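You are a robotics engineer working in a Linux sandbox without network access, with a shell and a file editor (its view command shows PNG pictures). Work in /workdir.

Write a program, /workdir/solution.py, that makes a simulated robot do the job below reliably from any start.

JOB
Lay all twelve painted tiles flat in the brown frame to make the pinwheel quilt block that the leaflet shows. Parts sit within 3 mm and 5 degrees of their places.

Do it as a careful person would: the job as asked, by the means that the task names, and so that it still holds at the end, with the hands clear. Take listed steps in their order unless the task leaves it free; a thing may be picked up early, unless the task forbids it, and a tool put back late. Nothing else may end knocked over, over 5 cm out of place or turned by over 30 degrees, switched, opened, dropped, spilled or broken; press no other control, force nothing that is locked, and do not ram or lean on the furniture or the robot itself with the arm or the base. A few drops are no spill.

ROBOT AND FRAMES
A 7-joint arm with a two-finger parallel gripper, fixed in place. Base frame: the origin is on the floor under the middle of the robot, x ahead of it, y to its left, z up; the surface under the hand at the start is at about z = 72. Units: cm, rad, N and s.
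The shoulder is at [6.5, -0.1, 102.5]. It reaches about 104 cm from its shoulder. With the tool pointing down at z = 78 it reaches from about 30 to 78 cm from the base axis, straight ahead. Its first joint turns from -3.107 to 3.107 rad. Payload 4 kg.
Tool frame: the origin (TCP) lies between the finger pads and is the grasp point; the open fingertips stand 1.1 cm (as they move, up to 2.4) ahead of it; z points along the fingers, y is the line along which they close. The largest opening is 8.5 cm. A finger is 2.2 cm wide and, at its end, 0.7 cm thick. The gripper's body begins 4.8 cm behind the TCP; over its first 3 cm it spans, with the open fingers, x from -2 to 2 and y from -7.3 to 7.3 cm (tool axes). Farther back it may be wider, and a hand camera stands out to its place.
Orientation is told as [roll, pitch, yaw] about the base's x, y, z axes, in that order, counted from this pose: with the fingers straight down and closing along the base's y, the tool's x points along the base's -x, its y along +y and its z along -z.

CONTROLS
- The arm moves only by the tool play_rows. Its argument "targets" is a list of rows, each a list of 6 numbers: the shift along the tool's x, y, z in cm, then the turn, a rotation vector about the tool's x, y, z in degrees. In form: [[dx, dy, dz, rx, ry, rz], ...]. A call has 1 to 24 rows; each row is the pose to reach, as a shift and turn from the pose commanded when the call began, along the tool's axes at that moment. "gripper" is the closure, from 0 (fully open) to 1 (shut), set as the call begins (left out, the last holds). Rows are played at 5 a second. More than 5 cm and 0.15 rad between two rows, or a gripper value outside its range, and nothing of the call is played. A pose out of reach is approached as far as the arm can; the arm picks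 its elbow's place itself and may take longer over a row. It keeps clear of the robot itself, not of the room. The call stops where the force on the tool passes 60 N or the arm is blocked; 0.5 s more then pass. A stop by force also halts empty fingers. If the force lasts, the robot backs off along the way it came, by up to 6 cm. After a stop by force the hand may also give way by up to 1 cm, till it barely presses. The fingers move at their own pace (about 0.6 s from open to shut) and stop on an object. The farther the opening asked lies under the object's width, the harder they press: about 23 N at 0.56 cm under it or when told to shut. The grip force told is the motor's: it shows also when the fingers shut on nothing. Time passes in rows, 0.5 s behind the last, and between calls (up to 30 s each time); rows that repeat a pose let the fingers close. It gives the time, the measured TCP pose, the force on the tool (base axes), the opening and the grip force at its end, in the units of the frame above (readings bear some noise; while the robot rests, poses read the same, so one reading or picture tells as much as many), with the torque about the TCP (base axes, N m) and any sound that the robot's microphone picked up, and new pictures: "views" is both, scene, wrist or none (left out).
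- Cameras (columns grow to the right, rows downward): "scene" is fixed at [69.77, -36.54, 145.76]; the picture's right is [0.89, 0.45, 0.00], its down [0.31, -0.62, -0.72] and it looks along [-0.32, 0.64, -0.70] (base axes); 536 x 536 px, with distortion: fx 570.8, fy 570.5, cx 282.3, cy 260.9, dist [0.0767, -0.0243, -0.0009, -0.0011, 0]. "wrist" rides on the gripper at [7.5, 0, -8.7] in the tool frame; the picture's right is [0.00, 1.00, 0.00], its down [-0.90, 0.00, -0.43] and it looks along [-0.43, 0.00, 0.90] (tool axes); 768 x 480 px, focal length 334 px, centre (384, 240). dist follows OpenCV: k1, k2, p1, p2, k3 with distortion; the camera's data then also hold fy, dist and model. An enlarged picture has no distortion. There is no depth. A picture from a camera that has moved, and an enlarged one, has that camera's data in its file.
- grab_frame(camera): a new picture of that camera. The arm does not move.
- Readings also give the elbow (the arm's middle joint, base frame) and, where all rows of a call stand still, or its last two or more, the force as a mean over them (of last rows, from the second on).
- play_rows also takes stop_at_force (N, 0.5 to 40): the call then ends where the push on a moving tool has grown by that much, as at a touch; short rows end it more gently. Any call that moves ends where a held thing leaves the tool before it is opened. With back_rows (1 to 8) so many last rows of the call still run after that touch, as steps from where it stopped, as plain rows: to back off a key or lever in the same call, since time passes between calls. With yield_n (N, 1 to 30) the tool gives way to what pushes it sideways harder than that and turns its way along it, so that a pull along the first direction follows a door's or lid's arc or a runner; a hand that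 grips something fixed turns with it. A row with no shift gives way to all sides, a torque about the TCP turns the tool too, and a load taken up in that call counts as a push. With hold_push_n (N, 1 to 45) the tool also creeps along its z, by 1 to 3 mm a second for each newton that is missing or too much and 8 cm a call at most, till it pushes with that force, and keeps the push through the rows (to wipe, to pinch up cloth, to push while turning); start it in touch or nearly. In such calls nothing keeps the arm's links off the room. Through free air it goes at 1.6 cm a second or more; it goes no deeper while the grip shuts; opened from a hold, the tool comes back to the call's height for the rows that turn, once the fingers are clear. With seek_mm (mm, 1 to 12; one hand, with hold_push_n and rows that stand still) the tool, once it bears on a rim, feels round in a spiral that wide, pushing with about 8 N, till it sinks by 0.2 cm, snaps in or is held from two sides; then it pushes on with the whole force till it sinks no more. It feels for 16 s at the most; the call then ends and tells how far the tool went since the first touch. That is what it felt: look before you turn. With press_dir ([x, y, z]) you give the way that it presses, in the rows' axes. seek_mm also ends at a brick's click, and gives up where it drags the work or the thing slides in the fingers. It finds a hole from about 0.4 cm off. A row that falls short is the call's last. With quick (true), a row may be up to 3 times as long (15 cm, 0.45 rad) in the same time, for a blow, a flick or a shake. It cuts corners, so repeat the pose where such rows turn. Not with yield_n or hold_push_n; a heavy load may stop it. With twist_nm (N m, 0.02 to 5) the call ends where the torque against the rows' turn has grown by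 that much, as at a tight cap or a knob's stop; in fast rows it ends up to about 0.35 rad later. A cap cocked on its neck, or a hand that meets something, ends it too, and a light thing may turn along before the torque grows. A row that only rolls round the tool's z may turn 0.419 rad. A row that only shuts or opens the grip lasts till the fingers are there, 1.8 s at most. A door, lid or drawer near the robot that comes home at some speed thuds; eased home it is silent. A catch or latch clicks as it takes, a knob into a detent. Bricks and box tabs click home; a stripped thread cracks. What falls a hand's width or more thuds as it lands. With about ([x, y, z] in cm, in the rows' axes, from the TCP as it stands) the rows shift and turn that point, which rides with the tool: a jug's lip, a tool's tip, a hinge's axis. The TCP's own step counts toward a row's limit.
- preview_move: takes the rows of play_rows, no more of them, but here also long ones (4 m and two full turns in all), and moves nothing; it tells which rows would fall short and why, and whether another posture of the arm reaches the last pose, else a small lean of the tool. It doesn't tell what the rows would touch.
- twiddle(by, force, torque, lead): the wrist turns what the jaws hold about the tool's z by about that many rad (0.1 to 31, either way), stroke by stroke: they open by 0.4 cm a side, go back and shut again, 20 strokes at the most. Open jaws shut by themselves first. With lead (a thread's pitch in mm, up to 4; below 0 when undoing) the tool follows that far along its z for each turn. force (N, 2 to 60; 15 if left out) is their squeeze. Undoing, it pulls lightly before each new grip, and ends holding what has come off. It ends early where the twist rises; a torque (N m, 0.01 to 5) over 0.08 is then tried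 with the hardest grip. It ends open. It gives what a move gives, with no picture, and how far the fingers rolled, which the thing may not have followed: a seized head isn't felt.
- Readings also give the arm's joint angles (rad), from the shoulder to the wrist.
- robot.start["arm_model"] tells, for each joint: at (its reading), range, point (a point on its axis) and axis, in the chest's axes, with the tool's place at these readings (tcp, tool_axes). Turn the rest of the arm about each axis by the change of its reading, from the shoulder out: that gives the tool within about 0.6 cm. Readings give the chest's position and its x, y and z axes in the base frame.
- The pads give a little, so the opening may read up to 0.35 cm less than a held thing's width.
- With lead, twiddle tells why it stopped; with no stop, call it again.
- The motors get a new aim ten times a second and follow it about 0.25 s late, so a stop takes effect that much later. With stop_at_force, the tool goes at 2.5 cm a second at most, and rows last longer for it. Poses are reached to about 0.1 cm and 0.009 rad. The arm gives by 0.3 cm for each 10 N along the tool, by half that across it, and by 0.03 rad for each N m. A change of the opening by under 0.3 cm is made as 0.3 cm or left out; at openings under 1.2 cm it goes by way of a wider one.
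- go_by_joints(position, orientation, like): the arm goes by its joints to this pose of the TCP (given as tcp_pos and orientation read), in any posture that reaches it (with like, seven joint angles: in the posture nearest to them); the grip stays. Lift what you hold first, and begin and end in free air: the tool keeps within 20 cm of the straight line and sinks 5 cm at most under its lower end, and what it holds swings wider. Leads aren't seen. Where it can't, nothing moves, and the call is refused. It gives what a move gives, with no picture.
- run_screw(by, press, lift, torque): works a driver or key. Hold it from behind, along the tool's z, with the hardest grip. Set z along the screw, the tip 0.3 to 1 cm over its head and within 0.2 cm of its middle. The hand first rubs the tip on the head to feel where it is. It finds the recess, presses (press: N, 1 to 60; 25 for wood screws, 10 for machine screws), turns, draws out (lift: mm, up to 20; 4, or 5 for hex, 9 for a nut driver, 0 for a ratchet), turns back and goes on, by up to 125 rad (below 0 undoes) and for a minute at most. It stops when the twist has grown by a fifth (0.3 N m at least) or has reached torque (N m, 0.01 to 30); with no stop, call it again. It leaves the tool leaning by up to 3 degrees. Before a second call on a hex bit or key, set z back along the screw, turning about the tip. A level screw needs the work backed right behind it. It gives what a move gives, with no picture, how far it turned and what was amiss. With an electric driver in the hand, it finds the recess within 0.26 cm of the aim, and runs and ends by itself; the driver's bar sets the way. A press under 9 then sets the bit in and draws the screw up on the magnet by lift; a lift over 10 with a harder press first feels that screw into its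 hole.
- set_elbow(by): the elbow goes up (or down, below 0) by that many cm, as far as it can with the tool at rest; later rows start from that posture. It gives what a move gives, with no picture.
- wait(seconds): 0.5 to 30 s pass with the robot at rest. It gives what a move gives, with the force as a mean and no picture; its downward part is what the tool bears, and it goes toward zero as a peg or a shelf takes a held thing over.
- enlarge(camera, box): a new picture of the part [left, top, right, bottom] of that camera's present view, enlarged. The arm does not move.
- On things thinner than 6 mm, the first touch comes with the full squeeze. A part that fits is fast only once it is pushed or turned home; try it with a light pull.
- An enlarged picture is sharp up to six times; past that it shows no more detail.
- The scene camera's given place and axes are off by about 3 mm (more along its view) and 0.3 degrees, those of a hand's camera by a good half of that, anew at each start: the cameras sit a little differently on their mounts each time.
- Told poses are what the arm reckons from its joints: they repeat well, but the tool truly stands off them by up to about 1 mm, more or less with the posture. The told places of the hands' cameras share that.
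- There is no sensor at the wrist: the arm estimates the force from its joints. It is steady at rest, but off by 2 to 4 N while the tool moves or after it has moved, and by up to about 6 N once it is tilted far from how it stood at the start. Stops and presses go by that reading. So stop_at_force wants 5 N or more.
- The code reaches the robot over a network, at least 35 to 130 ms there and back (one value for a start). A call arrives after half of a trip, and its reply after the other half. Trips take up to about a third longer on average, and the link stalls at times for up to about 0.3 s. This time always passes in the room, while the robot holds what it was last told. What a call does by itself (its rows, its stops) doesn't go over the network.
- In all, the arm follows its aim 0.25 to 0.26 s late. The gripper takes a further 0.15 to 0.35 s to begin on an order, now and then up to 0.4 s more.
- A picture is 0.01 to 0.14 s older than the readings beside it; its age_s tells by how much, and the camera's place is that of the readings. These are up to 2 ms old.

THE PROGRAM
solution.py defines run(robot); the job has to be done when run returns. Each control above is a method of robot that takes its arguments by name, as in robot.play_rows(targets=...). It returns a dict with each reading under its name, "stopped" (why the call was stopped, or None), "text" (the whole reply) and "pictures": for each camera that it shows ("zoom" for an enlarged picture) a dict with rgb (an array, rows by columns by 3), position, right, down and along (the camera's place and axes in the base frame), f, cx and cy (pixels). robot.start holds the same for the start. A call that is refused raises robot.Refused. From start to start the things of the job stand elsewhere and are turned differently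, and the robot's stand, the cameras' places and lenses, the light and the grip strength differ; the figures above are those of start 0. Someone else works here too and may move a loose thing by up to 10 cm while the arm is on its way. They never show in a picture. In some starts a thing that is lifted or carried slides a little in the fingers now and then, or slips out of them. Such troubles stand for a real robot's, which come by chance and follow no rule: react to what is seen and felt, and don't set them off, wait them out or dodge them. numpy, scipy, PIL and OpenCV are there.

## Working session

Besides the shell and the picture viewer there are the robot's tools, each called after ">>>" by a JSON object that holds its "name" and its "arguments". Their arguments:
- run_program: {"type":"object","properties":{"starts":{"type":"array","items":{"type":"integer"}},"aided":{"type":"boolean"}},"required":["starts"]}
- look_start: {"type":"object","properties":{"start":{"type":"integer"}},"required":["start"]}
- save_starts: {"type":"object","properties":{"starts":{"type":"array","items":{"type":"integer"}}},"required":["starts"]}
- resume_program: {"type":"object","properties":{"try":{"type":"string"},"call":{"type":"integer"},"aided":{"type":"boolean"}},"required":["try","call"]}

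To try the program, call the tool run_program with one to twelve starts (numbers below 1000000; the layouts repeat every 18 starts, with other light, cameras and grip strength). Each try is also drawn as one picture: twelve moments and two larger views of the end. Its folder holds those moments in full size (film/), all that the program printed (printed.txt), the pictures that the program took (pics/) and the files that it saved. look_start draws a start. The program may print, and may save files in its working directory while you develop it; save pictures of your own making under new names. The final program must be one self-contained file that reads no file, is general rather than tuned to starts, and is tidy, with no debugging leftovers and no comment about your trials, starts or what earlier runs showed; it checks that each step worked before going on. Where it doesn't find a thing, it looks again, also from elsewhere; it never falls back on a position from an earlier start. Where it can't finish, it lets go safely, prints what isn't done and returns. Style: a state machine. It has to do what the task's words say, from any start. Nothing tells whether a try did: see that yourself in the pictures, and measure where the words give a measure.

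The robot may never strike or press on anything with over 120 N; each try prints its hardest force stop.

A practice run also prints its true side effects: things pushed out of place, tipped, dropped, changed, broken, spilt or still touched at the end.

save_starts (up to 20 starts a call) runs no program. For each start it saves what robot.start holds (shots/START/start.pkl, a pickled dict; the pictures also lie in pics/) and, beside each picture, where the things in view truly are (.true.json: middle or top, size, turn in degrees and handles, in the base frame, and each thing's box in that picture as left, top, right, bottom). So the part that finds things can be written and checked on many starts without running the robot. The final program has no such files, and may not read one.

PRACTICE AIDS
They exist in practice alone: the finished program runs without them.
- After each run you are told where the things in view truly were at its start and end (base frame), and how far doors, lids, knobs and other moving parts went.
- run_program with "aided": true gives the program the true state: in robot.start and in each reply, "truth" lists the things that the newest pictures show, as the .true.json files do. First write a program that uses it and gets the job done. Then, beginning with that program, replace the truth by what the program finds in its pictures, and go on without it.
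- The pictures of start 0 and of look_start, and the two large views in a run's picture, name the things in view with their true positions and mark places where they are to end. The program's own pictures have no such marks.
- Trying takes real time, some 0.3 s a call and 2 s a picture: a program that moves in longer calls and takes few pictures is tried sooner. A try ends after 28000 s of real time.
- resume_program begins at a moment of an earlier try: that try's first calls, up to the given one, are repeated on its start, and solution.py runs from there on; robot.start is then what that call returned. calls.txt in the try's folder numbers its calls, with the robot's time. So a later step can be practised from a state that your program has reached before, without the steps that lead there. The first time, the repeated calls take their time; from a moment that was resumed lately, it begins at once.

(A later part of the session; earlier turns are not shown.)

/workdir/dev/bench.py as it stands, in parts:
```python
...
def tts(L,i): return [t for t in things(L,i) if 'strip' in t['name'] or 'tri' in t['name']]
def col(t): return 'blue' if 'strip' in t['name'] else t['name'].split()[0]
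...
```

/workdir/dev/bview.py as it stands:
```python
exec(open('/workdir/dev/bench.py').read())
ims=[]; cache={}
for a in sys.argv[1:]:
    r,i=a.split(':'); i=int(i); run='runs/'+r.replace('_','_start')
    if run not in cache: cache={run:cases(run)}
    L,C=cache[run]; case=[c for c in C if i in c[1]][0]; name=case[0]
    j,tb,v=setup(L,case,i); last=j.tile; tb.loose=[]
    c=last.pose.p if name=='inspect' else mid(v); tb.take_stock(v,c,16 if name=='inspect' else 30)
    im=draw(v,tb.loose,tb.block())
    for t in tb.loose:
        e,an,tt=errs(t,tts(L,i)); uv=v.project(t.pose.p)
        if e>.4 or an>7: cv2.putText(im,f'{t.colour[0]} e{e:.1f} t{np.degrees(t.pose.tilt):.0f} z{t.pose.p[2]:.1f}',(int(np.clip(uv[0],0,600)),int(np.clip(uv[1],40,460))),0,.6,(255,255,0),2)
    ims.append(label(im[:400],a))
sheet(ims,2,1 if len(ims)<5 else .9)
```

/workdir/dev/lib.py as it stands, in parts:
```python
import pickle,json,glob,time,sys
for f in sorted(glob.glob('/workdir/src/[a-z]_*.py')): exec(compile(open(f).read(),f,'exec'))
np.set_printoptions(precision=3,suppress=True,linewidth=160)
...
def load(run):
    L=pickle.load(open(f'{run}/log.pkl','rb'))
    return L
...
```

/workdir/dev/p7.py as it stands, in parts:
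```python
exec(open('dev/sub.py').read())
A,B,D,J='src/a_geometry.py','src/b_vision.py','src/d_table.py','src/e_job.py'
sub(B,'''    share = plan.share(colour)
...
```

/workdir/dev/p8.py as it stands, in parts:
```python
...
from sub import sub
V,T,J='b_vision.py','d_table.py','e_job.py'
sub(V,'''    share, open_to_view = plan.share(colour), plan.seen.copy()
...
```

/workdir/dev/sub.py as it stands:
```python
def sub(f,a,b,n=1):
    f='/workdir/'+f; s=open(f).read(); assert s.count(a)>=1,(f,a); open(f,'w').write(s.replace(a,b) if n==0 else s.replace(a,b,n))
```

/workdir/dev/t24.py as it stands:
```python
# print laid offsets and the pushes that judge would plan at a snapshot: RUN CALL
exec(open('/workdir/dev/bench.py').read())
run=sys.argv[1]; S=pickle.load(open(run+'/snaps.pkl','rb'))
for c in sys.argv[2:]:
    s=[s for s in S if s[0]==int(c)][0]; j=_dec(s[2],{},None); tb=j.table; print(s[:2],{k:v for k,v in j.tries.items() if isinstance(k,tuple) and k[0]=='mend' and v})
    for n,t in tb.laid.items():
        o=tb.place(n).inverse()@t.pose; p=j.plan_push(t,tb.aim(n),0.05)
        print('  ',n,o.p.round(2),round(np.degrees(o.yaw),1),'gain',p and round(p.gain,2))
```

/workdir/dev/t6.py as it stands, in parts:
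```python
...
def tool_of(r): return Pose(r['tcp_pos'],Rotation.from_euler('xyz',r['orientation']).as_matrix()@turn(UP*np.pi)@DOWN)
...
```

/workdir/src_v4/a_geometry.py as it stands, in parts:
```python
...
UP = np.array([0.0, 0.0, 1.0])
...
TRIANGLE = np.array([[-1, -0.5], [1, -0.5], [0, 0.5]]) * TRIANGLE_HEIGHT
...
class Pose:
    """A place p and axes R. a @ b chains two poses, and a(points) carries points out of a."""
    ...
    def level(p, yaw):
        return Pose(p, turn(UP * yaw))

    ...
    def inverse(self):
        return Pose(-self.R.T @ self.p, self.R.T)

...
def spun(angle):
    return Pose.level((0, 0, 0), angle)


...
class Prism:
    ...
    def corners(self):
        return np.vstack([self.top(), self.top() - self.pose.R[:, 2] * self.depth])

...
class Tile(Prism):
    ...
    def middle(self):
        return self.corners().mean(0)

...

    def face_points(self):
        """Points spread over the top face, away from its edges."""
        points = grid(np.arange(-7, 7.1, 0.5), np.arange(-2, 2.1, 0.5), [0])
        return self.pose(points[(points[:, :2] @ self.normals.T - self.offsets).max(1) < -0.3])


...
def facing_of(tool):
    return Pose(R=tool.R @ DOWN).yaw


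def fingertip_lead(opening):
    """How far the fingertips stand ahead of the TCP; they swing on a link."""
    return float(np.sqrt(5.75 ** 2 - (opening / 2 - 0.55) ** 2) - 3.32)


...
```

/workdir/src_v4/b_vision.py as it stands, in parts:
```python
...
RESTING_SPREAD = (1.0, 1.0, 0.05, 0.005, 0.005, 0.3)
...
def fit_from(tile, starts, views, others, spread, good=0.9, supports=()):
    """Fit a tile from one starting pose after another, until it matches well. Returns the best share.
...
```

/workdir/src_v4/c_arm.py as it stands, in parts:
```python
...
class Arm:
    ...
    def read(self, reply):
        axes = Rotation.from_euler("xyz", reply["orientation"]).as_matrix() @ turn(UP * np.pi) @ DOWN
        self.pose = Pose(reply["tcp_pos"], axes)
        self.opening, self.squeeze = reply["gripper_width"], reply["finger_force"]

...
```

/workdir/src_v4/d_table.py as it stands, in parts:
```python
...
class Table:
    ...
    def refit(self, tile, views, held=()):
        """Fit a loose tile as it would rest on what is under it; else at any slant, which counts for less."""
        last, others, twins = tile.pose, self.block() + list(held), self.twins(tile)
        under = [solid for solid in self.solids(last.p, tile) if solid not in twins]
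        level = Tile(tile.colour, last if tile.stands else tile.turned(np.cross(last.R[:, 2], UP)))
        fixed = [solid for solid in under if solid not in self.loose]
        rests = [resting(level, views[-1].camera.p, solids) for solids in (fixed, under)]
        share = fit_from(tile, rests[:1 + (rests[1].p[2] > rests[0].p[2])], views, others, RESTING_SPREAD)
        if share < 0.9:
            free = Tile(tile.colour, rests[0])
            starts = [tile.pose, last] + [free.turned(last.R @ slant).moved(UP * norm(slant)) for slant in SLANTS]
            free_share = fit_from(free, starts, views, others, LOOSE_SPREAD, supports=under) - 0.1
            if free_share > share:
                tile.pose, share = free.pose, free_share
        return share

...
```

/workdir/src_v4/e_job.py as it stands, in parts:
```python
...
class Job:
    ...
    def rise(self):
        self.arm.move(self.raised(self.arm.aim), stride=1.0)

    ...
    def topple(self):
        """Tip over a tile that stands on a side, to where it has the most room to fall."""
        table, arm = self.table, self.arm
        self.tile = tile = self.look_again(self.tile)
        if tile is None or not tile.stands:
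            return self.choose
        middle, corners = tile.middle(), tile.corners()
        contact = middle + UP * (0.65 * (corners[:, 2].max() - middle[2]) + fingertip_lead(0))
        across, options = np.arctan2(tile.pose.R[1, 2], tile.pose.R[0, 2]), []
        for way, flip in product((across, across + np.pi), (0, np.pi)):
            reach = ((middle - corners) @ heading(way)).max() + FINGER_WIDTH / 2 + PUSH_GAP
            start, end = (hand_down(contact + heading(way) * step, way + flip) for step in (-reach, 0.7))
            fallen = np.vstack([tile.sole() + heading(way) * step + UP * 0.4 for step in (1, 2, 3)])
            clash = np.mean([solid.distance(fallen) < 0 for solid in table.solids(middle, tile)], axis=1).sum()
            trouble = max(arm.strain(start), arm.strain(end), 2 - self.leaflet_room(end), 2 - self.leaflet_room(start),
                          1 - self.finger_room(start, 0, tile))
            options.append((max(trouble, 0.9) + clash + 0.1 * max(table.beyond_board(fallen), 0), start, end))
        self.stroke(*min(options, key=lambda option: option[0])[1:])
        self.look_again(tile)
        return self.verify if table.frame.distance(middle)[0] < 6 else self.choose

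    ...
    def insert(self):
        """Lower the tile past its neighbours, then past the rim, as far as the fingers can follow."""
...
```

View /workdir/dev/v.png

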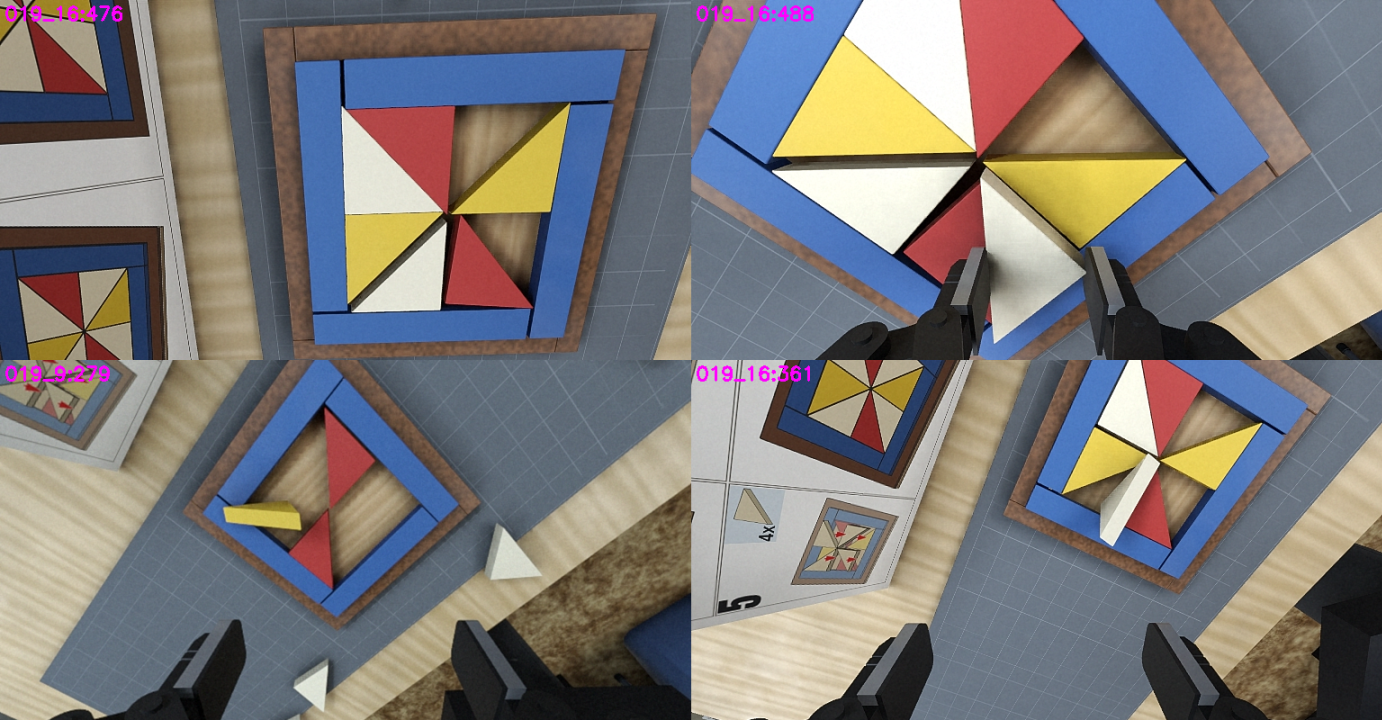

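```bash
cd /workdir && sed -i "s#V,T,J='b_vision.py','d_table.py','e_job.py'#V,T,J='src/b_vision.py','src/d_table.py','src/e_job.py'#" dev/p8.py && cat >> dev/p8.py <<'E'
sub(J,'''        table, arm, tile = self.table, self.arm, self.tile
        self.rise()
        for _ in range(3):
            spot''','''        table, arm, tile = self.table, self.arm, self.tile
        if not arm.loaded:
            return self.recover
        self.rise()
        for _ in range(3):
            spot''')
E
python3 dev/p8.py && dev/mk.sh && python3 dev/t23.py runs/019_start16 635 && python3 dev/t24.py runs/019_start16 476 | grep -v None; python3 dev/bview.py 019_16:637 019_16:642 019_9:279 019_16:361
```

```text
1717 solution.py
inspect [637, 639, 642]
637
  spot cream False [(0.94, [46.0, 39.7])]
    cream 1 [46.  39.7 74. ] -> [45.2 40.9 76.2] tilt 0 q 0.47 err 1.72
  spot cream False [(0.79, [45.1, 40.9])]
    cream 1 [45.1 40.9 76.2] -> [44.8 41.4 76.6] tilt 27 q 0.49 err 2.99
  spot cream True [(0.8, [45.0, 40.0])]
    cream 1 [45.  40.  74.1] -> [44.6 41.5 77. ] tilt 62 q 0.37 err 3.20
  spot cream True [(0.79, [44.1, 40.6])]
    cream 1 [44.1 40.6 76.3] -> [44.3 40.6 76.4] tilt 102 q 0.50 err 2.74
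639
    cream 2 [44.6 40.5 74. ] -> [45.5 42.3 77.6] tilt 0 q 0.26 err 2.92
642
  spot cream False [(0.61, [44.2, 40.7])]
    cream 1 [44.2 40.7 74. ] -> [45.3 40.7 76.8] tilt 21 q 0.59 err 2.25
  spot cream False [(0.51, [46.2, 40.6])]
    cream 1 [46.2 40.6 76.2] -> [45.8 40.9 76.2] tilt 0 q 0.93 err 0.07
(476, 'judge') {('mend', 2): 2, ('mend', 5): 1, ('mend', 8): 1}
   4 [-0.07 -0.4   0.01] -5.1 gain 0.47
   7 [-0.23 -0.07 -0.  ] -0.5 gain 0.15
```

View /workdir/dev/v.png

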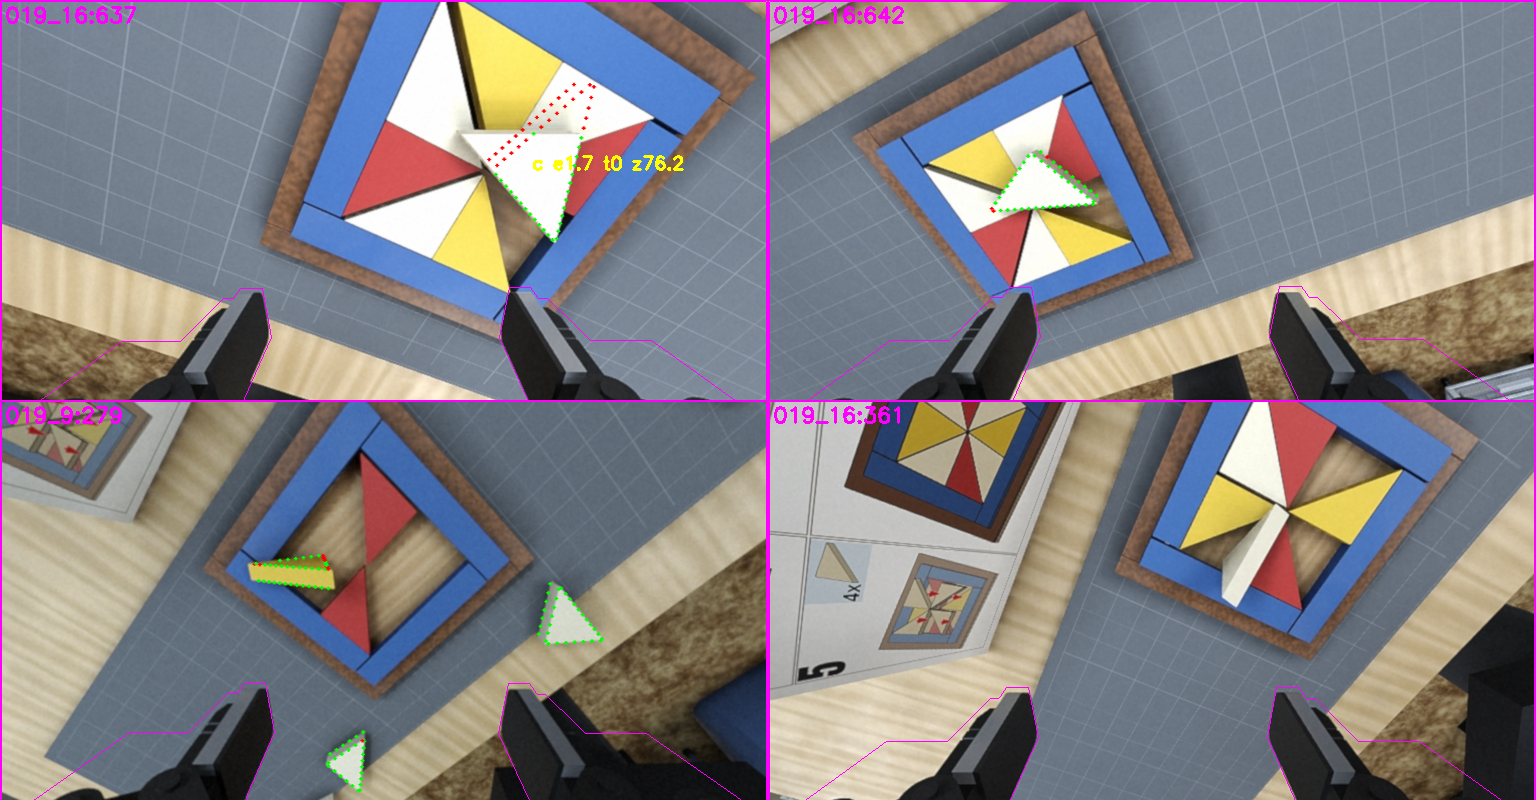

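```bash
cd /workdir && head -c 900 dev/t6.py; cat > dev/p9.py <<'E'
import sys; sys.path.insert(0,'/workdir/dev')
from sub import sub
G,V,T,J='src/a_geometry.py','src/b_vision.py','src/d_table.py','src/e_job.py'
sub(G,'''    def face_points(self):''','''    def lookalikes(self, pose):
        """The poses that a partly seen triangle may be taken for: a sharp corner with its two sides swapped."""
        a, b = np.c_[TRIANGLE[:2], np.zeros(2)]
        swap = Pose(a) @ spun(-np.pi * 3 / 4) @ Pose(-b)
        return [] if self.colour == "blue" or self.stands else [pose @ swap, pose @ swap.inverse()]

    def face_points(self):''')
sub(T,'''        share = fit_from(tile, rests[:1 + (rests[1].p[2] > rests[0].p[2])], views, others, RESTING_SPREAD)
''','''        starts = rests[:1 + (rests[1].p[2] > rests[0].p[2])] + level.lookalikes(rests[0])
        share = fit_from(tile, starts, views, others, RESTING_SPREAD)
''')
E
python3 dev/p9.py && dev/mk.sh && python3 dev/t23.py runs/019_start16 635 | head -8
```

```text
exec(open('dev/lib.py').read())
def tool_of(r): return Pose(r['tcp_pos'],Rotation.from_euler('xyz',r['orientation']).as_matrix()@turn(UP*np.pi)@DOWN)
def view_at(L,i,grey=USUAL_GREY,mount=Pose()):
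    v=View(list(unpack(L[i][2])['pictures'].values())[-1],grey,mount); j=i
    while 'tcp_pos' not in L[j][2]: j-=1
    v.blank_hand(tool_of(L[j][2]),L[j][2]['gripper_width']); return v
def things(L,i):
    t=L[i][2].get('truth') or []
    return t['things'] if isinstance(t,dict) else t
if __name__=='__main__':
  for run in sys.argv[1:]:
    L=load(run); P=pics(L); T={t['name']:t for i in P for t in things(L,i)}
    f=T['block frame']; F=Pose.level((*f['centre'][:2],74.1),np.radians(f['yaw'])); print({k:v for k,v in T['quilt block leaflet'].items() if k!='box'})
    lf=T['quilt block leaflet']; ly=np.radians(lf['yaw'])
    for i in P[-4:-1]:
        v=view_at(L,i); v.learn_grey(F(grid(np.arange1724 solution.py
inspect [637, 639, 642]
637
  spot cream False [(0.94, [46.0, 39.7])]
    cream 1 [46.  39.7 74. ] -> [45.8 40.9 76.2] tilt 0 q 0.93 err 0.06
639
    cream 2 [44.6 40.5 74. ] -> [45.9 40.9 76.2] tilt 0 q 0.95 err 0.09
642
  spot cream False [(0.61, [44.2, 40.7])]
```

```bash
cd /workdir && head -5 dev/lib.py && sed -i "s#'/workdir/src/#os.environ.get('SRC','/workdir/src')+'/#; s#'src/#os.environ.get('SRC','src')+'/#" dev/lib.py && sed -i '1i import os' dev/lib.py && head -6 dev/lib.py && (time python3 dev/bench.py 2v,iW,rW,sW,tW 'runs/018_*' 'runs/019_*' > /tmp/new.txt; SRC=src_v4 python3 dev/bench.py 2v,iW,rW,sW,tW 'runs/018_*' 'runs/019_*' > /tmp/old.txt; cat /tmp/new.txt /tmp/old.txt)
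```

```text
import pickle,json,glob,time,sys
for f in sorted(glob.glob('/workdir/src/[a-z]_*.py')): exec(compile(open(f).read(),f,'exec'))
np.set_printoptions(precision=3,suppress=True,linewidth=160)
def truth_tile(t):
    y=np.radians(t['yaw']); c=np.array(t['centre'])+[0,0,.7]
import os
import pickle,json,glob,time,sys
for f in sorted(glob.glob(os.environ.get('SRC','/workdir/src')+'/[a-z]_*.py')): exec(compile(open(f).read(),f,'exec'))
np.set_printoptions(precision=3,suppress=True,linewidth=160)
def truth_tile(t):
    y=np.radians(t['yaw']); c=np.array(t['centre'])+[0,0,.7]
Still running in the background as job /tmp/bash_jobs.1000/d5992c457f29 (pid 5194).
real	4m32.406s
user	8m25.704s
sys	0m0.860s
```

```bash
cat /tmp/new.txt /tmp/old.txt
```

```text
[(('2v', 'bad'), 4), (('2v', 'low'), 5), (('2v', 'ok'), 230), (('iW', 'bad'), 2), (('iW', 'ok'), 261), (('ip', 'bad'), 6), (('ip', 'ghost'), 12), (('ip', 'ok'), 163), (('rW', 'bad'), 2), (('rW', 'ghost'), 2), (('rW', 'ok'), 92), (('rp', 'bad'), 1), (('rp', 'ok'), 25), (('sW', 'bad'), 5), (('sW', 'miss'), 2), (('sW', 'ok'), 333), (('sp', 'bad'), 6), (('sp', 'ghost'), 6), (('sp', 'ok'), 48), (('tW', 'miss'), 2), (('tW', 'ok'), 27), (('tp', 'ok'), 10)] cpu 505
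sW bad 018_10:26 c 0.55 40 0 | 2v low 018_12:98 b 6.2 0 0 0.59 | sW bad 018_15:24 b 0.81 37 0 | 2v low 018_15:208 c 8.35 11 0 0.51 | sW bad 018_17:20 b 0.1 8 19 | 2v bad 018_17:98 b 0.11 5 19 0.9 | sW bad 018_6:26 c 0.57 7 0 | 2v low 018_6:32 b 6.19 0 0 0.62 | 2v bad 018_6:105 b 0.05 4 18 0.89 | rW bad 019_0:460 c 0.69 8 18 | 2v bad 019_15:177 b 0.08 6 22 0.99 | tW miss 019_15:469 y 0 0 90 | tW miss 019_15:514 y 0 0 90 | sW miss 019_15:518 y 0 0 90 | sW miss 019_15:520 y 0 0 90 | sW bad 019_15:522 y 0.85 9 90 | iW bad 019_16:194 r 0.67 3 24 | 2v bad 019_16:196 r 0.12 4 24 1.0 | 2v low 019_16:237 r 6.15 0 0 0.57 | rW ghost 019_16:354 c 2.96 4 90 | iW bad 019_16:426 c 0.11 8 17 | rW bad 019_9:87 b 0.44 19 90 | 2v low 019_9:153 b 0.07 0 158 0.72 | rW ghost 019_9:257 y 3.18 4 90
[(('2v', 'bad'), 5), (('2v', 'low'), 13), (('2v', 'ok'), 221), (('iW', 'bad'), 10), (('iW', 'ghost'), 2), (('iW', 'ok'), 253), (('ip', 'bad'), 6), (('ip', 'ghost'), 15), (('ip', 'ok'), 161), (('rW', 'bad'), 5), (('rW', 'dup'), 1), (('rW', 'ghost'), 3), (('rW', 'ok'), 88), (('rp', 'bad'), 1), (('rp', 'ghost'), 5), (('rp', 'ok'), 23), (('sW', 'bad'), 5), (('sW', 'dup'), 2), (('sW', 'ghost'), 12), (('sW', 'miss'), 2), (('sW', 'ok'), 331), (('sp', 'bad'), 5), (('sp', 'dup'), 2), (('sp', 'ghost'), 47), (('sp', 'ok'), 48), (('tW', 'miss'), 3), (('tW', 'ok'), 26), (('tp', 'ghost'), 1), (('tp', 'ok'), 9)] cpu 747
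sW ghost 018_0:24 c 25.74 0 0 | iW ghost 018_0:140 c 26.3 95 0 | sW bad 018_10:26 c 0.55 40 0 | sW ghost 018_12:22 c 31.18 0 0 | sW ghost 018_12:24 c 34.88 18 18 | 2v low 018_12:98 b 6.2 0 0 0.59 | sW ghost 018_14:24 c 30.53 0 0 | sW dup 018_15:22 c 0.12 0 0 | sW bad 018_15:24 b 0.62 4 0 | sW ghost 018_15:28 c 24.07 3 0 | 2v low 018_15:208 c 8.35 11 0 0.51 | sW bad 018_17:20 b 0.1 8 19 | sW ghost 018_17:26 c 27.07 2 0 | 2v bad 018_17:98 b 0.11 5 19 0.9 | sW ghost 018_2:26 c 19.27 6 0 | sW bad 018_6:26 c 0.57 7 0 | 2v low 018_6:32 b 6.19 0 0 0.62 | 2v bad 018_6:105 b 0.05 4 18 0.89 | sW ghost 019_0:22 c 27.99 0 0 | sW ghost 019_0:24 c 25.99 15 0 | sW ghost 019_0:24 c 29.03 7 0 | rW bad 019_0:103 r 0.12 10 0 | iW ghost 019_0:254 c 26.33 94 0 | rW bad 019_0:460 c 0.69 8 18 | rW ghost 019_0:460 c 16.48 16 0 | sW ghost 019_15:28 c 24.05 3 0 | 2v bad 019_15:177 b 0.08 6 22 0.99 | 2v low 019_15:259 b 1.91 0 7 0.73 | rW dup 019_15:387 c 0.07 0 0 | tW miss 019_15:469 y 0 0 90 | tW miss 019_15:484 y 0 0 90 | tW miss 019_15:514 y 0 0 90 | sW miss 019_15:518 y 0 0 90 | sW miss 019_15:520 y 0 0 90 | sW ghost 019_15:522 c 22.63 5 0 | sW dup 019_15:522 c 0.06 0 0 | sW bad 019_15:522 y 0.85 9 90 | rW ghost 019_15:626 c 13.81 36 0 | iW bad 019_16:194 r 0.67 3 24 | 2v bad 019_16:196 r 0.12 4 24 1.0 | 2v low 019_16:237 r 6.15 0 0 0.57 | iW bad 019_16:426 c 0.11 8 17 | rW bad 019_16:631 c 1.31 0 0 | iW bad 019_16:637 c 2.05 0 0 | 2v low 019_16:639 c 2.07 3 0 0.53
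```

```bash
cd /workdir && awk -F'[][]' '$2>=455 && $2<=560' runs/019_start15/trace.txt | cut -c1-200 | grep -v 'align>align' | head -30; python3 dev/bview.py 019_15:469 019_15:484 019_15:514 019_15:522
```

```text
[459] recover>verify c c c c c c y
[463] verify>judge q(1.00 1.00 0.92 0.88 0.99 1.00 0.99 0.98 0.99 0.32 0.56 0.50 0.69) laid [0, 1, 2, 3, 4, 5, 6] strays []
[467] choose>topple 
[467] topple>verify 
[478] verify>judge q(1.00 1.00 0.93 0.86 0.99 1.00 0.99 0.97 0.94 0.57 0.69 0.96) laid [0, 1, 2, 3, 4, 5, 6] strays []
[482] choose>topple 
[482] topple>verify 
[493] verify>judge q(1.00 1.00 0.92 0.94 1.00 1.00 0.99 0.98 0.94 0.42 0.49 0.76 0.80 0.12 0.62) laid [0, 1, 2, 3, 4, 5, 6] strays []
[497] choose>topple 
[497] topple>verify 
[508] verify>judge q(1.00 0.99 0.92 0.86 0.99 0.99 0.97 0.99 1.00 0.69 0.83 1.00) laid [0, 1, 2, 3, 4, 5, 6] strays []
[512] choose>topple 
[512] topple>choose 
[515] choose>survey 
[515] survey>verify c c c c y c c
[527] verify>judge q(1.00 1.00 0.90 0.86 0.99 1.00 0.99 0.98 0.95 0.39 0.58 0.94) laid [0, 1, 2, 3, 4, 5, 6] strays []
[531] choose>topple 
[531] topple>verify 
[542] verify>judge q(1.00 1.00 0.93 0.86 1.00 0.99 0.99 0.99 0.95 0.32 0.67) laid [0, 1, 2, 3, 4, 5, 6] strays []
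[546] choose>inspect slot 7 yellow (35.6 -0.4 74.0) cost 0.05
[546] inspect>pick q1.00 err(3.01 0.36 0.01) dyaw 89.8 tilt 0/180 cost 0.00 rp(0 0) swing -0.7
[550] pick>carry w 4.14 f 17.9
[557] align>insert q(1.00 1.00) hold(-0.01 0.01 -0.10)(-0.0 0.5 0.1) at (0.12 0.11 1.63) 0.3d t0.2 gaps(0.12 0.33 0.06 0.13 0.31)
[558] insert>release q(1.00 1.00) hold(0.00 0.03 -0.11)(0.0 0.6 0.0) at (0.13 0.09 0.46) 0.2d t0.4 gaps(0.14 0.32 0.05 0.11 0.28) q3 -0.7 sw 0.7
```

View /workdir/dev/v.png

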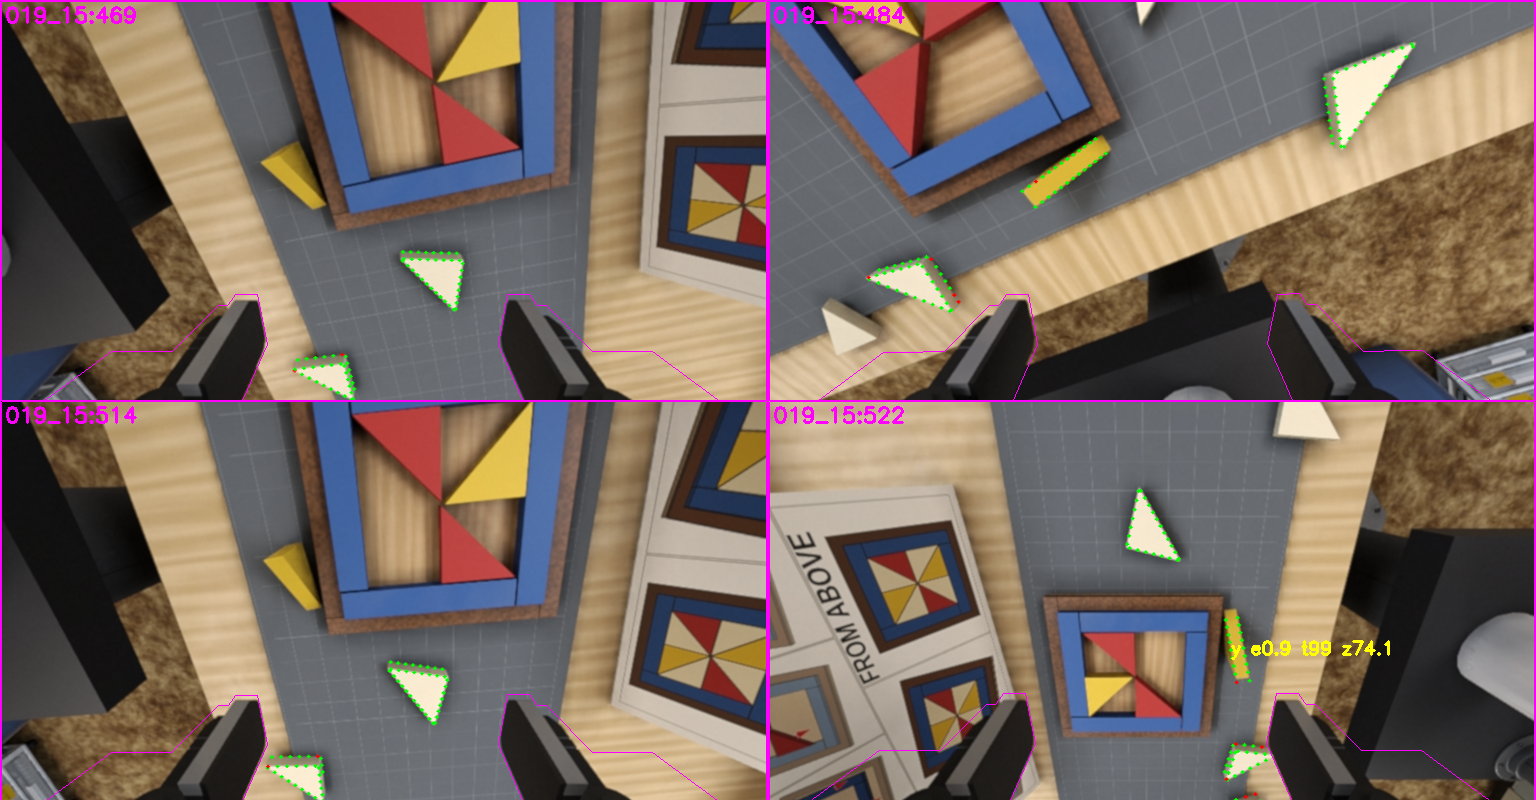

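```bash
cd /workdir && cat > dev/t25.py <<'E'
exec(open('/workdir/dev/bench.py').read())
run,a,b,c=sys.argv[1],int(sys.argv[2]),int(sys.argv[3]),sys.argv[4]; L=load(run)
for i in range(a,b):
    n,kw,r=L[i]
    if 'tcp_pos' in r and n!='grab_frame': print(i,n,len(kw.get('targets',[])),kw.get('stop_at_force',''),r['tcp_pos'],round(np.degrees(facing_of(tool_of(r)))),r['force'],(r.get('stopped') or '')[:30])
    else:
        for t in tts(L,i):
            if col(t)==c and t['tilt']>30: print(i,'   truth',t['centre'],t['yaw'],t['tilt'],t.get('size'))
E
python3 dev/t25.py runs/019_start15 467 510 yellow | cut -c1-140; python3 dev/t25.py runs/019_start15 531 542 yellow | cut -c1-140
```

```text
467 play_rows 2  [55.59, 4.52, 91.33] -92 [1.5, 0.2, 0.6] 
468 play_rows 23  [44.33, -3.08, 92.79] 78 [0.5, 1.6, 1.9] 
469    truth [37.9, -1.6, 75.5] -83.0 90 [5.9, 5.9, 1.4]
470 play_rows 10  [39.93, -0.33, 82.92] 7 [1.2, -1.4, 1.1] 
471 play_rows 9 6 [40.01, -0.31, 79.54] 7 [2.0, 0.6, -0.8] 
472 play_rows 12 6 [37.05, -0.64, 79.5] 7 [1.4, 0.7, 0.9] 
473 play_rows 2  [37.25, -0.67, 79.49] 7 [0.9, 0.2, 1.0] 
474 play_rows 5  [37.28, -0.67, 82.9] 7 [1.4, 0.1, 2.0] 
475 play_rows 2  [37.26, -0.67, 82.88] 7 [1.2, 0.0, 2.0] 
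476 play_rows 11  [43.63, 3.28, 92.88] -65 [-0.1, 0.1, 0.6] 
477    truth [37.9, -1.6, 75.5] -83.0 90 [5.9, 5.9, 1.4]
478 play_rows 2  [43.55, 2.1, 91.37] -65 [0.4, -0.6, -0.2] 
479    truth [37.9, -1.6, 75.5] -83.0 90 [5.9, 5.9, 1.4]
480 play_rows 5  [54.44, 7.18, 91.36] -65 [0.7, -1.0, 0.7] 
481    truth [37.9, -1.6, 75.5] -83.0 90 [5.9, 5.9, 1.4]
482 play_rows 2  [54.42, 7.16, 91.38] -65 [0.9, -0.7, 0.7] 
483 play_rows 8  [33.97, -6.52, 92.85] -24 [0.4, -0.7, 0.9] 
484    truth [37.9, -1.6, 75.5] -83.0 90 [5.9, 5.9, 1.4]
485 play_rows 6  [40.07, 0.0, 83.04] 9 [0.5, 1.5, -0.3] 
486 play_rows 9 6 [40.04, -0.03, 79.65] 9 [1.2, -0.7, 0.7] 
487 play_rows 13 6 [37.06, -0.49, 79.65] 9 [0.0, -2.2, 0.1] 
488 play_rows 2  [37.24, -0.46, 79.66] 9 [0.2, -1.4, 0.8] 
489 play_rows 5  [37.23, -0.47, 83.0] 9 [-0.2, 0.5, 0.4] 
490 play_rows 2  [37.2, -0.47, 82.98] 9 [-0.2, 0.6, 0.4] 
491 play_rows 11  [30.58, -0.75, 92.92] 85 [1.5, 0.2, -1.2] 
492    truth [37.9, -1.6, 75.5] -83.0 90 [5.9, 5.9, 1.4]
493 play_rows 8  [55.48, 1.64, 91.35] 85 [1.8, -0.1, 1.2] 
494    truth [37.9, -1.6, 75.5] -83.0 90 [5.9, 5.9, 1.4]
495 play_rows 5  [43.4, 2.71, 91.41] 85 [-0.5, 0.7, 0.8] 
496    truth [37.9, -1.6, 75.5] -83.0 90 [5.9, 5.9, 1.4]
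497 play_rows 2  [43.43, 2.71, 91.4] 85 [-0.5, 0.8, 1.0] 
498 play_rows 18  [31.96, -4.69, 92.84] -47 [2.1, -0.5, 1.2] 
499    truth [37.9, -1.6, 75.5] -83.0 90 [5.9, 5.9, 1.4]
500 play_rows 8  [40.15, -0.34, 83.1] 5 [0.4, -0.8, 0.2] 
501 play_rows 9 6 [40.19, -0.34, 79.65] 5 [0.8, -0.1, 0.6] 
502 play_rows 13 6 [37.09, -0.64, 79.72] 5 [0.4, 0.2, 1.9] 
503 play_rows 2  [37.33, -0.62, 79.74] 5 [0.9, -0.3, 1.9] 
504 play_rows 5  [37.27, -0.58, 83.12] 5 [0.8, 0.6, -0.5] 
505 play_rows 2  [37.26, -0.6, 83.09] 5 [0.8, 0.7, -0.5] 
506 play_rows 8  [42.11, 5.01, 93.06] -46 [1.3, 0.5, 1.7] 
507    truth [37.9, -1.6, 75.5] -83.0 90 [5.9, 5.9, 1.4]
508 play_rows 3  [44.35, 0.21, 91.41] -46 [1.7, 0.0, 0.6] 
509    truth [37.9, -1.6, 75.5] -83.0 90 [5.9, 5.9, 1.4]
531 play_rows 2  [55.58, 4.74, 91.39] -90 [0.8, 0.3, 0.7] 
532 play_rows 10  [39.33, 6.72, 92.85] -25 [1.1, -0.5, 1.4] 
533    truth [37.9, -1.6, 75.5] -83.0 90 [5.9, 5.9, 1.4]
534 play_rows 5  [39.93, -0.2, 82.87] 7 [2.4, -0.2, 0.1] 
535 play_rows 9 6 [39.92, -0.2, 79.55] 7 [1.1, -0.9, 0.1] 
536 play_rows 12 6 [37.07, -0.53, 79.54] 7 [0.5, -0.5, 0.1] 
537 play_rows 2  [37.2, -0.47, 79.54] 7 [0.6, -0.7, 0.8] 
538 play_rows 5  [37.27, -0.5, 82.9] 7 [0.4, -0.2, -0.9] 
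539 play_rows 2  [37.26, -0.5, 82.88] 7 [0.5, -0.2, -0.9] 
540 play_rows 10  [30.89, -2.57, 92.87] -64 [1.9, 0.5, 1.3] 
541    truth [34.2, -2.0, 73.3] -83.0 180 [5.9, 5.9, 1.4]
```

```bash
cd /workdir && cat > dev/p10.py <<'E'
import sys; sys.path.insert(0,'/workdir/dev')
from sub import sub
G,V,T,J='src/a_geometry.py','src/b_vision.py','src/d_table.py','src/e_job.py'
sub(J,'''        contact = middle + UP * (0.65 * (corners[:, 2].max() - middle[2]) + fingertip_lead(0))
''','''        peak = corners[corners[:, 2] > corners[:, 2].max() - 0.8].mean(0)
        contact = middle + 0.6 * (peak - middle) + UP * fingertip_lead(0)
''')
E
python3 dev/p10.py && sed -i 's/^SEED,RATE=.*/SEED,RATE=1,.45/' dev/x_chaos.py && dev/mk.sh dev/x_chaos.py
```

```text
1741 solution.py
```

>>> {"name": "run_program", "arguments": {"starts": [1,4,7,11,13], "aided": true}}

```text
start 1: the program ran to its end; ended at 744 s after 467 calls; force stops 0; side effects: none; picture: runs/021_start1/film.png
truly, at the start (base frame, cm): border strip middle [46.0, 35.0, 73.3], turned 72.0 degrees; red triangle tile middle [44.6, 22.1, 73.3], turned 103.0 degrees; cream triangle tile middle [42.0, -12.1, 73.3], turned 52.0 degrees; border strip middle [42.0, -31.7, 73.3], turned -2.0 degrees; yellow triangle tile middle [50.4, -22.4, 73.3], turned 5.0 degrees; cream triangle tile middle [31.6, 31.5, 73.3], turned 32.0 degrees; border strip middle [34.8, -21.9, 73.3], turned 4.0 degrees; red triangle tile middle [52.7, -11.8, 73.3], turned 110.0 degrees; cream triangle tile middle [28.0, 17.1, 73.3], turned 116.0 degrees; border strip middle [38.0, 48.4, 73.1], turned -178.0 degrees; yellow triangle tile middle [53.5, 33.8, 73.3], turned 89.0 degrees; cream triangle tile middle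 [30.0, -32.7, 73.3], turned 94.0 degrees; block frame middle [44.5, 3.5, 73.3], turned -90.0 degrees; quilt project board middle [42.5, 3.5, 72.3], turned -90.0 degrees; quilt block leaflet middle [69.2, 6.8, 85.3], turned -91.0 degrees
truly, at the end (base frame, cm): border strip middle [39.4, 6.9, 74.1], turned 89.0 degrees; red triangle tile middle [49.9, 8.9, 74.1], turned 179.0 degrees; cream triangle tile middle [42.0, -12.1, 73.3], turned 52.0 degrees; border strip middle [45.3, -1.5, 74.1], turned -1.0 degrees; yellow triangle tile middle [50.4, -22.4, 73.3], turned 5.0 degrees; cream triangle tile middle [31.6, 31.5, 73.3], turned 32.0 degrees; border strip middle [48.0, 13.0, 74.1], turned -1.0 degrees; red triangle tile middle [52.7, -11.8, 73.3], turned 110.0 degrees; cream triangle tile middle [28.0, 17.2, 73.3], turned 116.0 degrees; border strip middle [53.9, 4.4, 74.1], turned -91.0 degrees; yellow triangle tile middle [53.5, 33.8, 73.3], turned 89.0 degrees; cream triangle tile middle [30.0, -32.7, 73.3], turned 94.0 degrees; block frame middle [46.7, 5.8, 73.3], turned -91.0 degrees; quilt project board middle [42.5, 3.5, 72.3], turned -90.0 degrees; quilt block leaflet middle [69.2, 6.8, 85.3], turned -91.0 degrees
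cpu 178 {'play_rows': 1100, 'grab_frame': 157}
Not done: red tile 5 is not laid, red tile 6 is not laid, yellow tile 7 is not laid, yellow tile 8 is not laid, cream tile 9 is not laid, cream tile 1

start 4: the program ran to its end; ended at 893 s after 633 calls; force stops 0; side effects: none; picture: runs/021_start4/film.png
truly, at the start (base frame, cm): border strip middle [15.8, 56.4, 73.3], turned 46.0 degrees; red triangle tile middle [30.4, 49.1, 73.3], turned 81.0 degrees; cream triangle tile middle [39.3, 14.3, 73.3], turned 91.0 degrees; border strip middle [66.3, 7.3, 73.3], turned 43.0 degrees; yellow triangle tile middle [65.3, 16.0, 73.3], turned -50.0 degrees; cream triangle tile middle [19.0, 46.4, 73.3], turned -125.0 degrees; border strip middle [71.1, 3.9, 73.3], turned 46.0 degrees; red triangle tile middle [74.8, 23.1, 72.9], turned 12.0 degrees; cream triangle tile middle [27.8, 21.8, 72.7], turned -177.0 degrees; border strip middle [14.3, 68.6, 73.2], turned 84.0 degrees; yellow triangle tile middle [30.0, 63.3, 73.3], turned -125.0 degrees; cream triangle tile middle [48.2, 8.2, 73.3], turned -88.0 degrees; quilt project board middle [41.7, 32.5, 72.3], turned -45.0 degrees; block frame middle [43.1, 33.9, 73.3], turned -45.0 degrees
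truly, at the end (base frame, cm): border strip middle [49.2, 38.2, 74.1], turned -45.0 degrees; red triangle tile middle [38.8, 34.1, 74.1], turned -135.0 degrees; cream triangle tile middle [43.0, 38.2, 74.1], turned 45.0 degrees; border strip middle [38.9, 40.0, 74.1], turned 45.0 degrees; yellow triangle tile middle [43.1, 38.1, 74.1], turned 135.0 degrees; cream triangle tile middle [47.4, 34.1, 74.1], turned -135.0 degrees; border strip middle [37.1, 29.7, 74.1], turned -45.0 degrees; red triangle tile middle [47.4, 33.9, 74.1], turned 46.0 degrees; cream triangle tile middle [38.8, 33.9, 74.1], turned 45.0 degrees; border strip middle [47.4, 27.9, 74.1], turned 45.0 degrees; yellow triangle tile middle [43.0, 29.6, 74.1], turned -45.0 degrees; cream triangle tile middle [43.0, 29.8, 74.1], turned -135.0 degrees; block frame middle [43.1, 33.9, 73.3], turned -45.0 degrees; quilt project board middle [41.7, 32.5, 72.3], turned -45.0 degrees; quilt block leaflet middle [59.4, 56.2, 85.3], turned -47.0 degrees
cpu 121 {'play_rows': 1503, 'grab_frame': 172}
All twelve tiles lie in their places.

start 7: the program ran to its end; ended at 657 s after 467 calls; force stops 0; side effects: none; picture: runs/021_start7/film.png
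truly, at the start (base frame, cm): border strip middle [19.3, 59.9, 73.3], turned 46.0 degrees; red triangle tile middle [40.1, 56.1, 73.3], turned -77.0 degrees; cream triangle tile middle [52.5, 7.4, 73.3], turned -169.0 degrees; border strip middle [73.6, 12.5, 73.3], turned -133.0 degrees; yellow triangle tile middle [72.2, 22.3, 73.3], turned -127.0 degrees; cream triangle tile middle [22.3, 49.5, 73.3], turned 30.0 degrees; border strip middle [70.6, -0.3, 73.3], turned 26.0 degrees; red triangle tile middle [64.8, 31.5, 73.3], turned -34.0 degrees; cream triangle tile middle [42.6, 19.5, 73.3], turned -102.0 degrees; border strip middle [13.0, 65.9, 73.3], turned -171.0 degrees; yellow triangle tile middle [35.2, 67.4, 73.3], turned -47.0 degrees; cream triangle tile middle [58.2, 16.8, 73.3], turned -101.0 degrees; block frame middle [46.7, 37.5, 73.3], turned -45.0 degrees; quilt project board middle [45.2, 36.1, 72.3], turned -45.0 degrees; quilt block leaflet middle [67.0, 53.2, 85.3], turned -46.0 degrees
truly, at the end (base frame, cm): border strip middle [50.8, 31.6, 74.1], turned 45.0 degrees; red triangle tile middle [42.5, 37.6, 74.1], turned -135.0 degrees; cream triangle tile middle [46.7, 41.7, 74.1], turned -45.0 degrees; border strip middle [40.8, 33.4, 74.1], turned 135.0 degrees; yellow triangle tile middle [46.7, 41.6, 74.1], turned 135.0 degrees; cream triangle tile middle [46.6, 33.3, 74.1], turned 136.0 degrees; border strip middle [42.5, 43.4, 74.1], turned 45.0 degrees; red triangle tile middle [50.8, 37.5, 74.1], turned 45.0 degrees; cream triangle tile middle [42.4, 37.6, 74.1], turned 45.0 degrees; border strip middle [52.6, 41.6, 74.1], turned 135.0 degrees; yellow triangle tile middle [46.6, 33.4, 74.1], turned -45.0 degrees; cream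 triangle tile middle [50.9, 37.5, 74.1], turned -135.0 degrees; block frame middle [46.7, 37.5, 73.3], turned -45.0 degrees; quilt project board middle [45.2, 36.1, 72.3], turned -45.0 degrees; quilt block leaflet middle [67.0, 53.2, 85.3], turned -46.0 degrees
cpu 71 {'play_rows': 1051, 'grab_frame': 139}
All twelve tiles lie in their places.

start 11: the program ran to its end; ended at 1137 s after 794 calls; force stops 0; side effects: none; picture: runs/021_start11/film.png
truly, at the start (base frame, cm): border strip middle [46.0, 33.7, 73.3], turned 1.0 degrees; red triangle tile middle [56.1, 14.7, 73.3], turned -80.0 degrees; cream triangle tile middle [46.6, -17.6, 73.3], turned 160.0 degrees; border strip middle [47.0, -36.7, 73.3], turned -2.0 degrees; yellow triangle tile middle [53.6, -29.9, 73.3], turned -61.0 degrees; cream triangle tile middle [58.1, 40.7, 73.3], turned -85.0 degrees; border strip middle [40.6, -43.1, 73.3], turned -166.0 degrees; red triangle tile middle [57.9, -42.9, 73.3], turned 92.0 degrees; cream triangle tile middle [33.2, 10.4, 73.4], turned -16.0 degrees; border strip middle [40.7, 39.4, 73.3], turned -4.0 degrees; yellow triangle tile middle [37.6, 24.1, 73.3], turned 174.0 degrees; cream triangle tile middle [32.5, -31.5, 73.3], turned -156.0 degrees; quilt project board middle [47.5, -1.5, 72.3], turned -90.0 degrees; block frame middle [49.5, -1.5, 73.3], turned -90.0 degrees
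truly, at the end (base frame, cm): border strip middle [47.5, -8.6, 74.1], turned 180.0 degrees; red triangle tile middle [45.8, 1.5, 74.1], turned -180.0 degrees; cream triangle tile middle [51.7, 1.4, 74.1], turned -90.0 degrees; border strip middle [55.8, -2.8, 74.1], turned -90.0 degrees; yellow triangle tile middle [45.8, -4.4, 74.1], turned -90.0 degrees; cream triangle tile middle [45.8, 1.5, 74.1], turned 0.0 degrees; border strip middle [50.1, 5.6, 74.1], turned 0.0 degrees; red triangle tile middle [51.6, -4.5, 74.1], turned 0.0 degrees; cream triangle tile middle [45.8, -4.5, 74.1], turned 90.0 degrees; border strip middle [41.7, -0.2, 74.1], turned -90.0 degrees; yellow triangle tile middle [51.6, 1.3, 74.1], turned 90.0 degrees; cream triangle tile middle [51.7, -4.6, 74.1], turned -180.0 degrees; block frame middle [48.8, -1.5, 73.3], turned -90.0 degrees; quilt project board middle [47.5, -1.5, 72.3], turned -90.0 degrees; quilt block leaflet middle [77.1, 4.3, 85.3], turned -92.0 degrees
cpu 139 {'play_rows': 1819, 'grab_frame': 197}
All twelve tiles lie in their places.

start 13: the program ran to its end; ended at 908 s after 630 calls; force stops 0; side effects: none; picture: runs/021_start13/film.png
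truly, at the start (base frame, cm): border strip middle [52.8, 36.9, 73.3], turned 166.0 degrees; red triangle tile middle [56.1, 14.7, 73.3], turned -80.0 degrees; cream triangle tile middle [46.5, -17.7, 73.3], turned 57.0 degrees; border strip middle [47.0, -36.7, 73.3], turned -2.0 degrees; yellow triangle tile middle [55.4, -27.5, 73.3], turned 5.0 degrees; cream triangle tile middle [41.2, 24.4, 73.3], turned -170.0 degrees; border strip middle [48.0, -42.5, 73.3], turned 1.0 degrees; red triangle tile middle [63.4, -27.8, 73.1], turned 179.0 degrees; cream triangle tile middle [32.4, 1.3, 73.3], turned 8.0 degrees; border strip middle [55.8, 43.3, 73.1], turned -3.0 degrees; yellow triangle tile middle [53.4, 26.3, 73.3], turned 100.0 degrees; cream triangle tile middle [36.3, -23.2, 73.3], turned -164.0 degrees; block frame middle [49.5, -1.5, 73.3], turned -90.0 degrees; quilt project board middle [47.5, -1.5, 72.3], turned -90.0 degrees; quilt block leaflet middle [76.8, 5.8, 85.3], turned -98.0 degrees
truly, at the end (base frame, cm): border strip middle [56.8, -2.8, 74.1], turned 90.0 degrees; red triangle tile middle [46.7, 1.6, 74.1], turned 180.0 degrees; cream triangle tile middle [46.5, -4.6, 74.1], turned 90.0 degrees; border strip middle [50.8, 5.8, 74.1], turned 0.0 degrees; yellow triangle tile middle [46.4, -4.4, 74.1], turned -1.0 degrees; cream triangle tile middle [52.6, -4.5, 74.1], turned 180.0 degrees; border strip middle [48.2, -8.8, 74.1], turned 0.0 degrees; red triangle tile middle [52.5, -4.7, 74.1], turned 0.0 degrees; cream triangle tile middle [46.4, 1.5, 74.1], turned -1.0 degrees; border strip middle [42.2, -0.2, 74.1], turned -90.0 degrees; yellow triangle tile middle [52.6, 1.4, 74.1], turned 90.0 degrees; cream triangle tile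 middle [52.6, 1.6, 74.1], turned -90.0 degrees; block frame middle [49.5, -1.5, 73.3], turned -90.0 degrees; quilt project board middle [47.5, -1.5, 72.3], turned -90.0 degrees; quilt block leaflet middle [76.9, 5.8, 85.3], turned -98.0 degrees
cpu 113 {'play_rows': 1565, 'grab_frame': 192}
All twelve tiles lie in their places.
```

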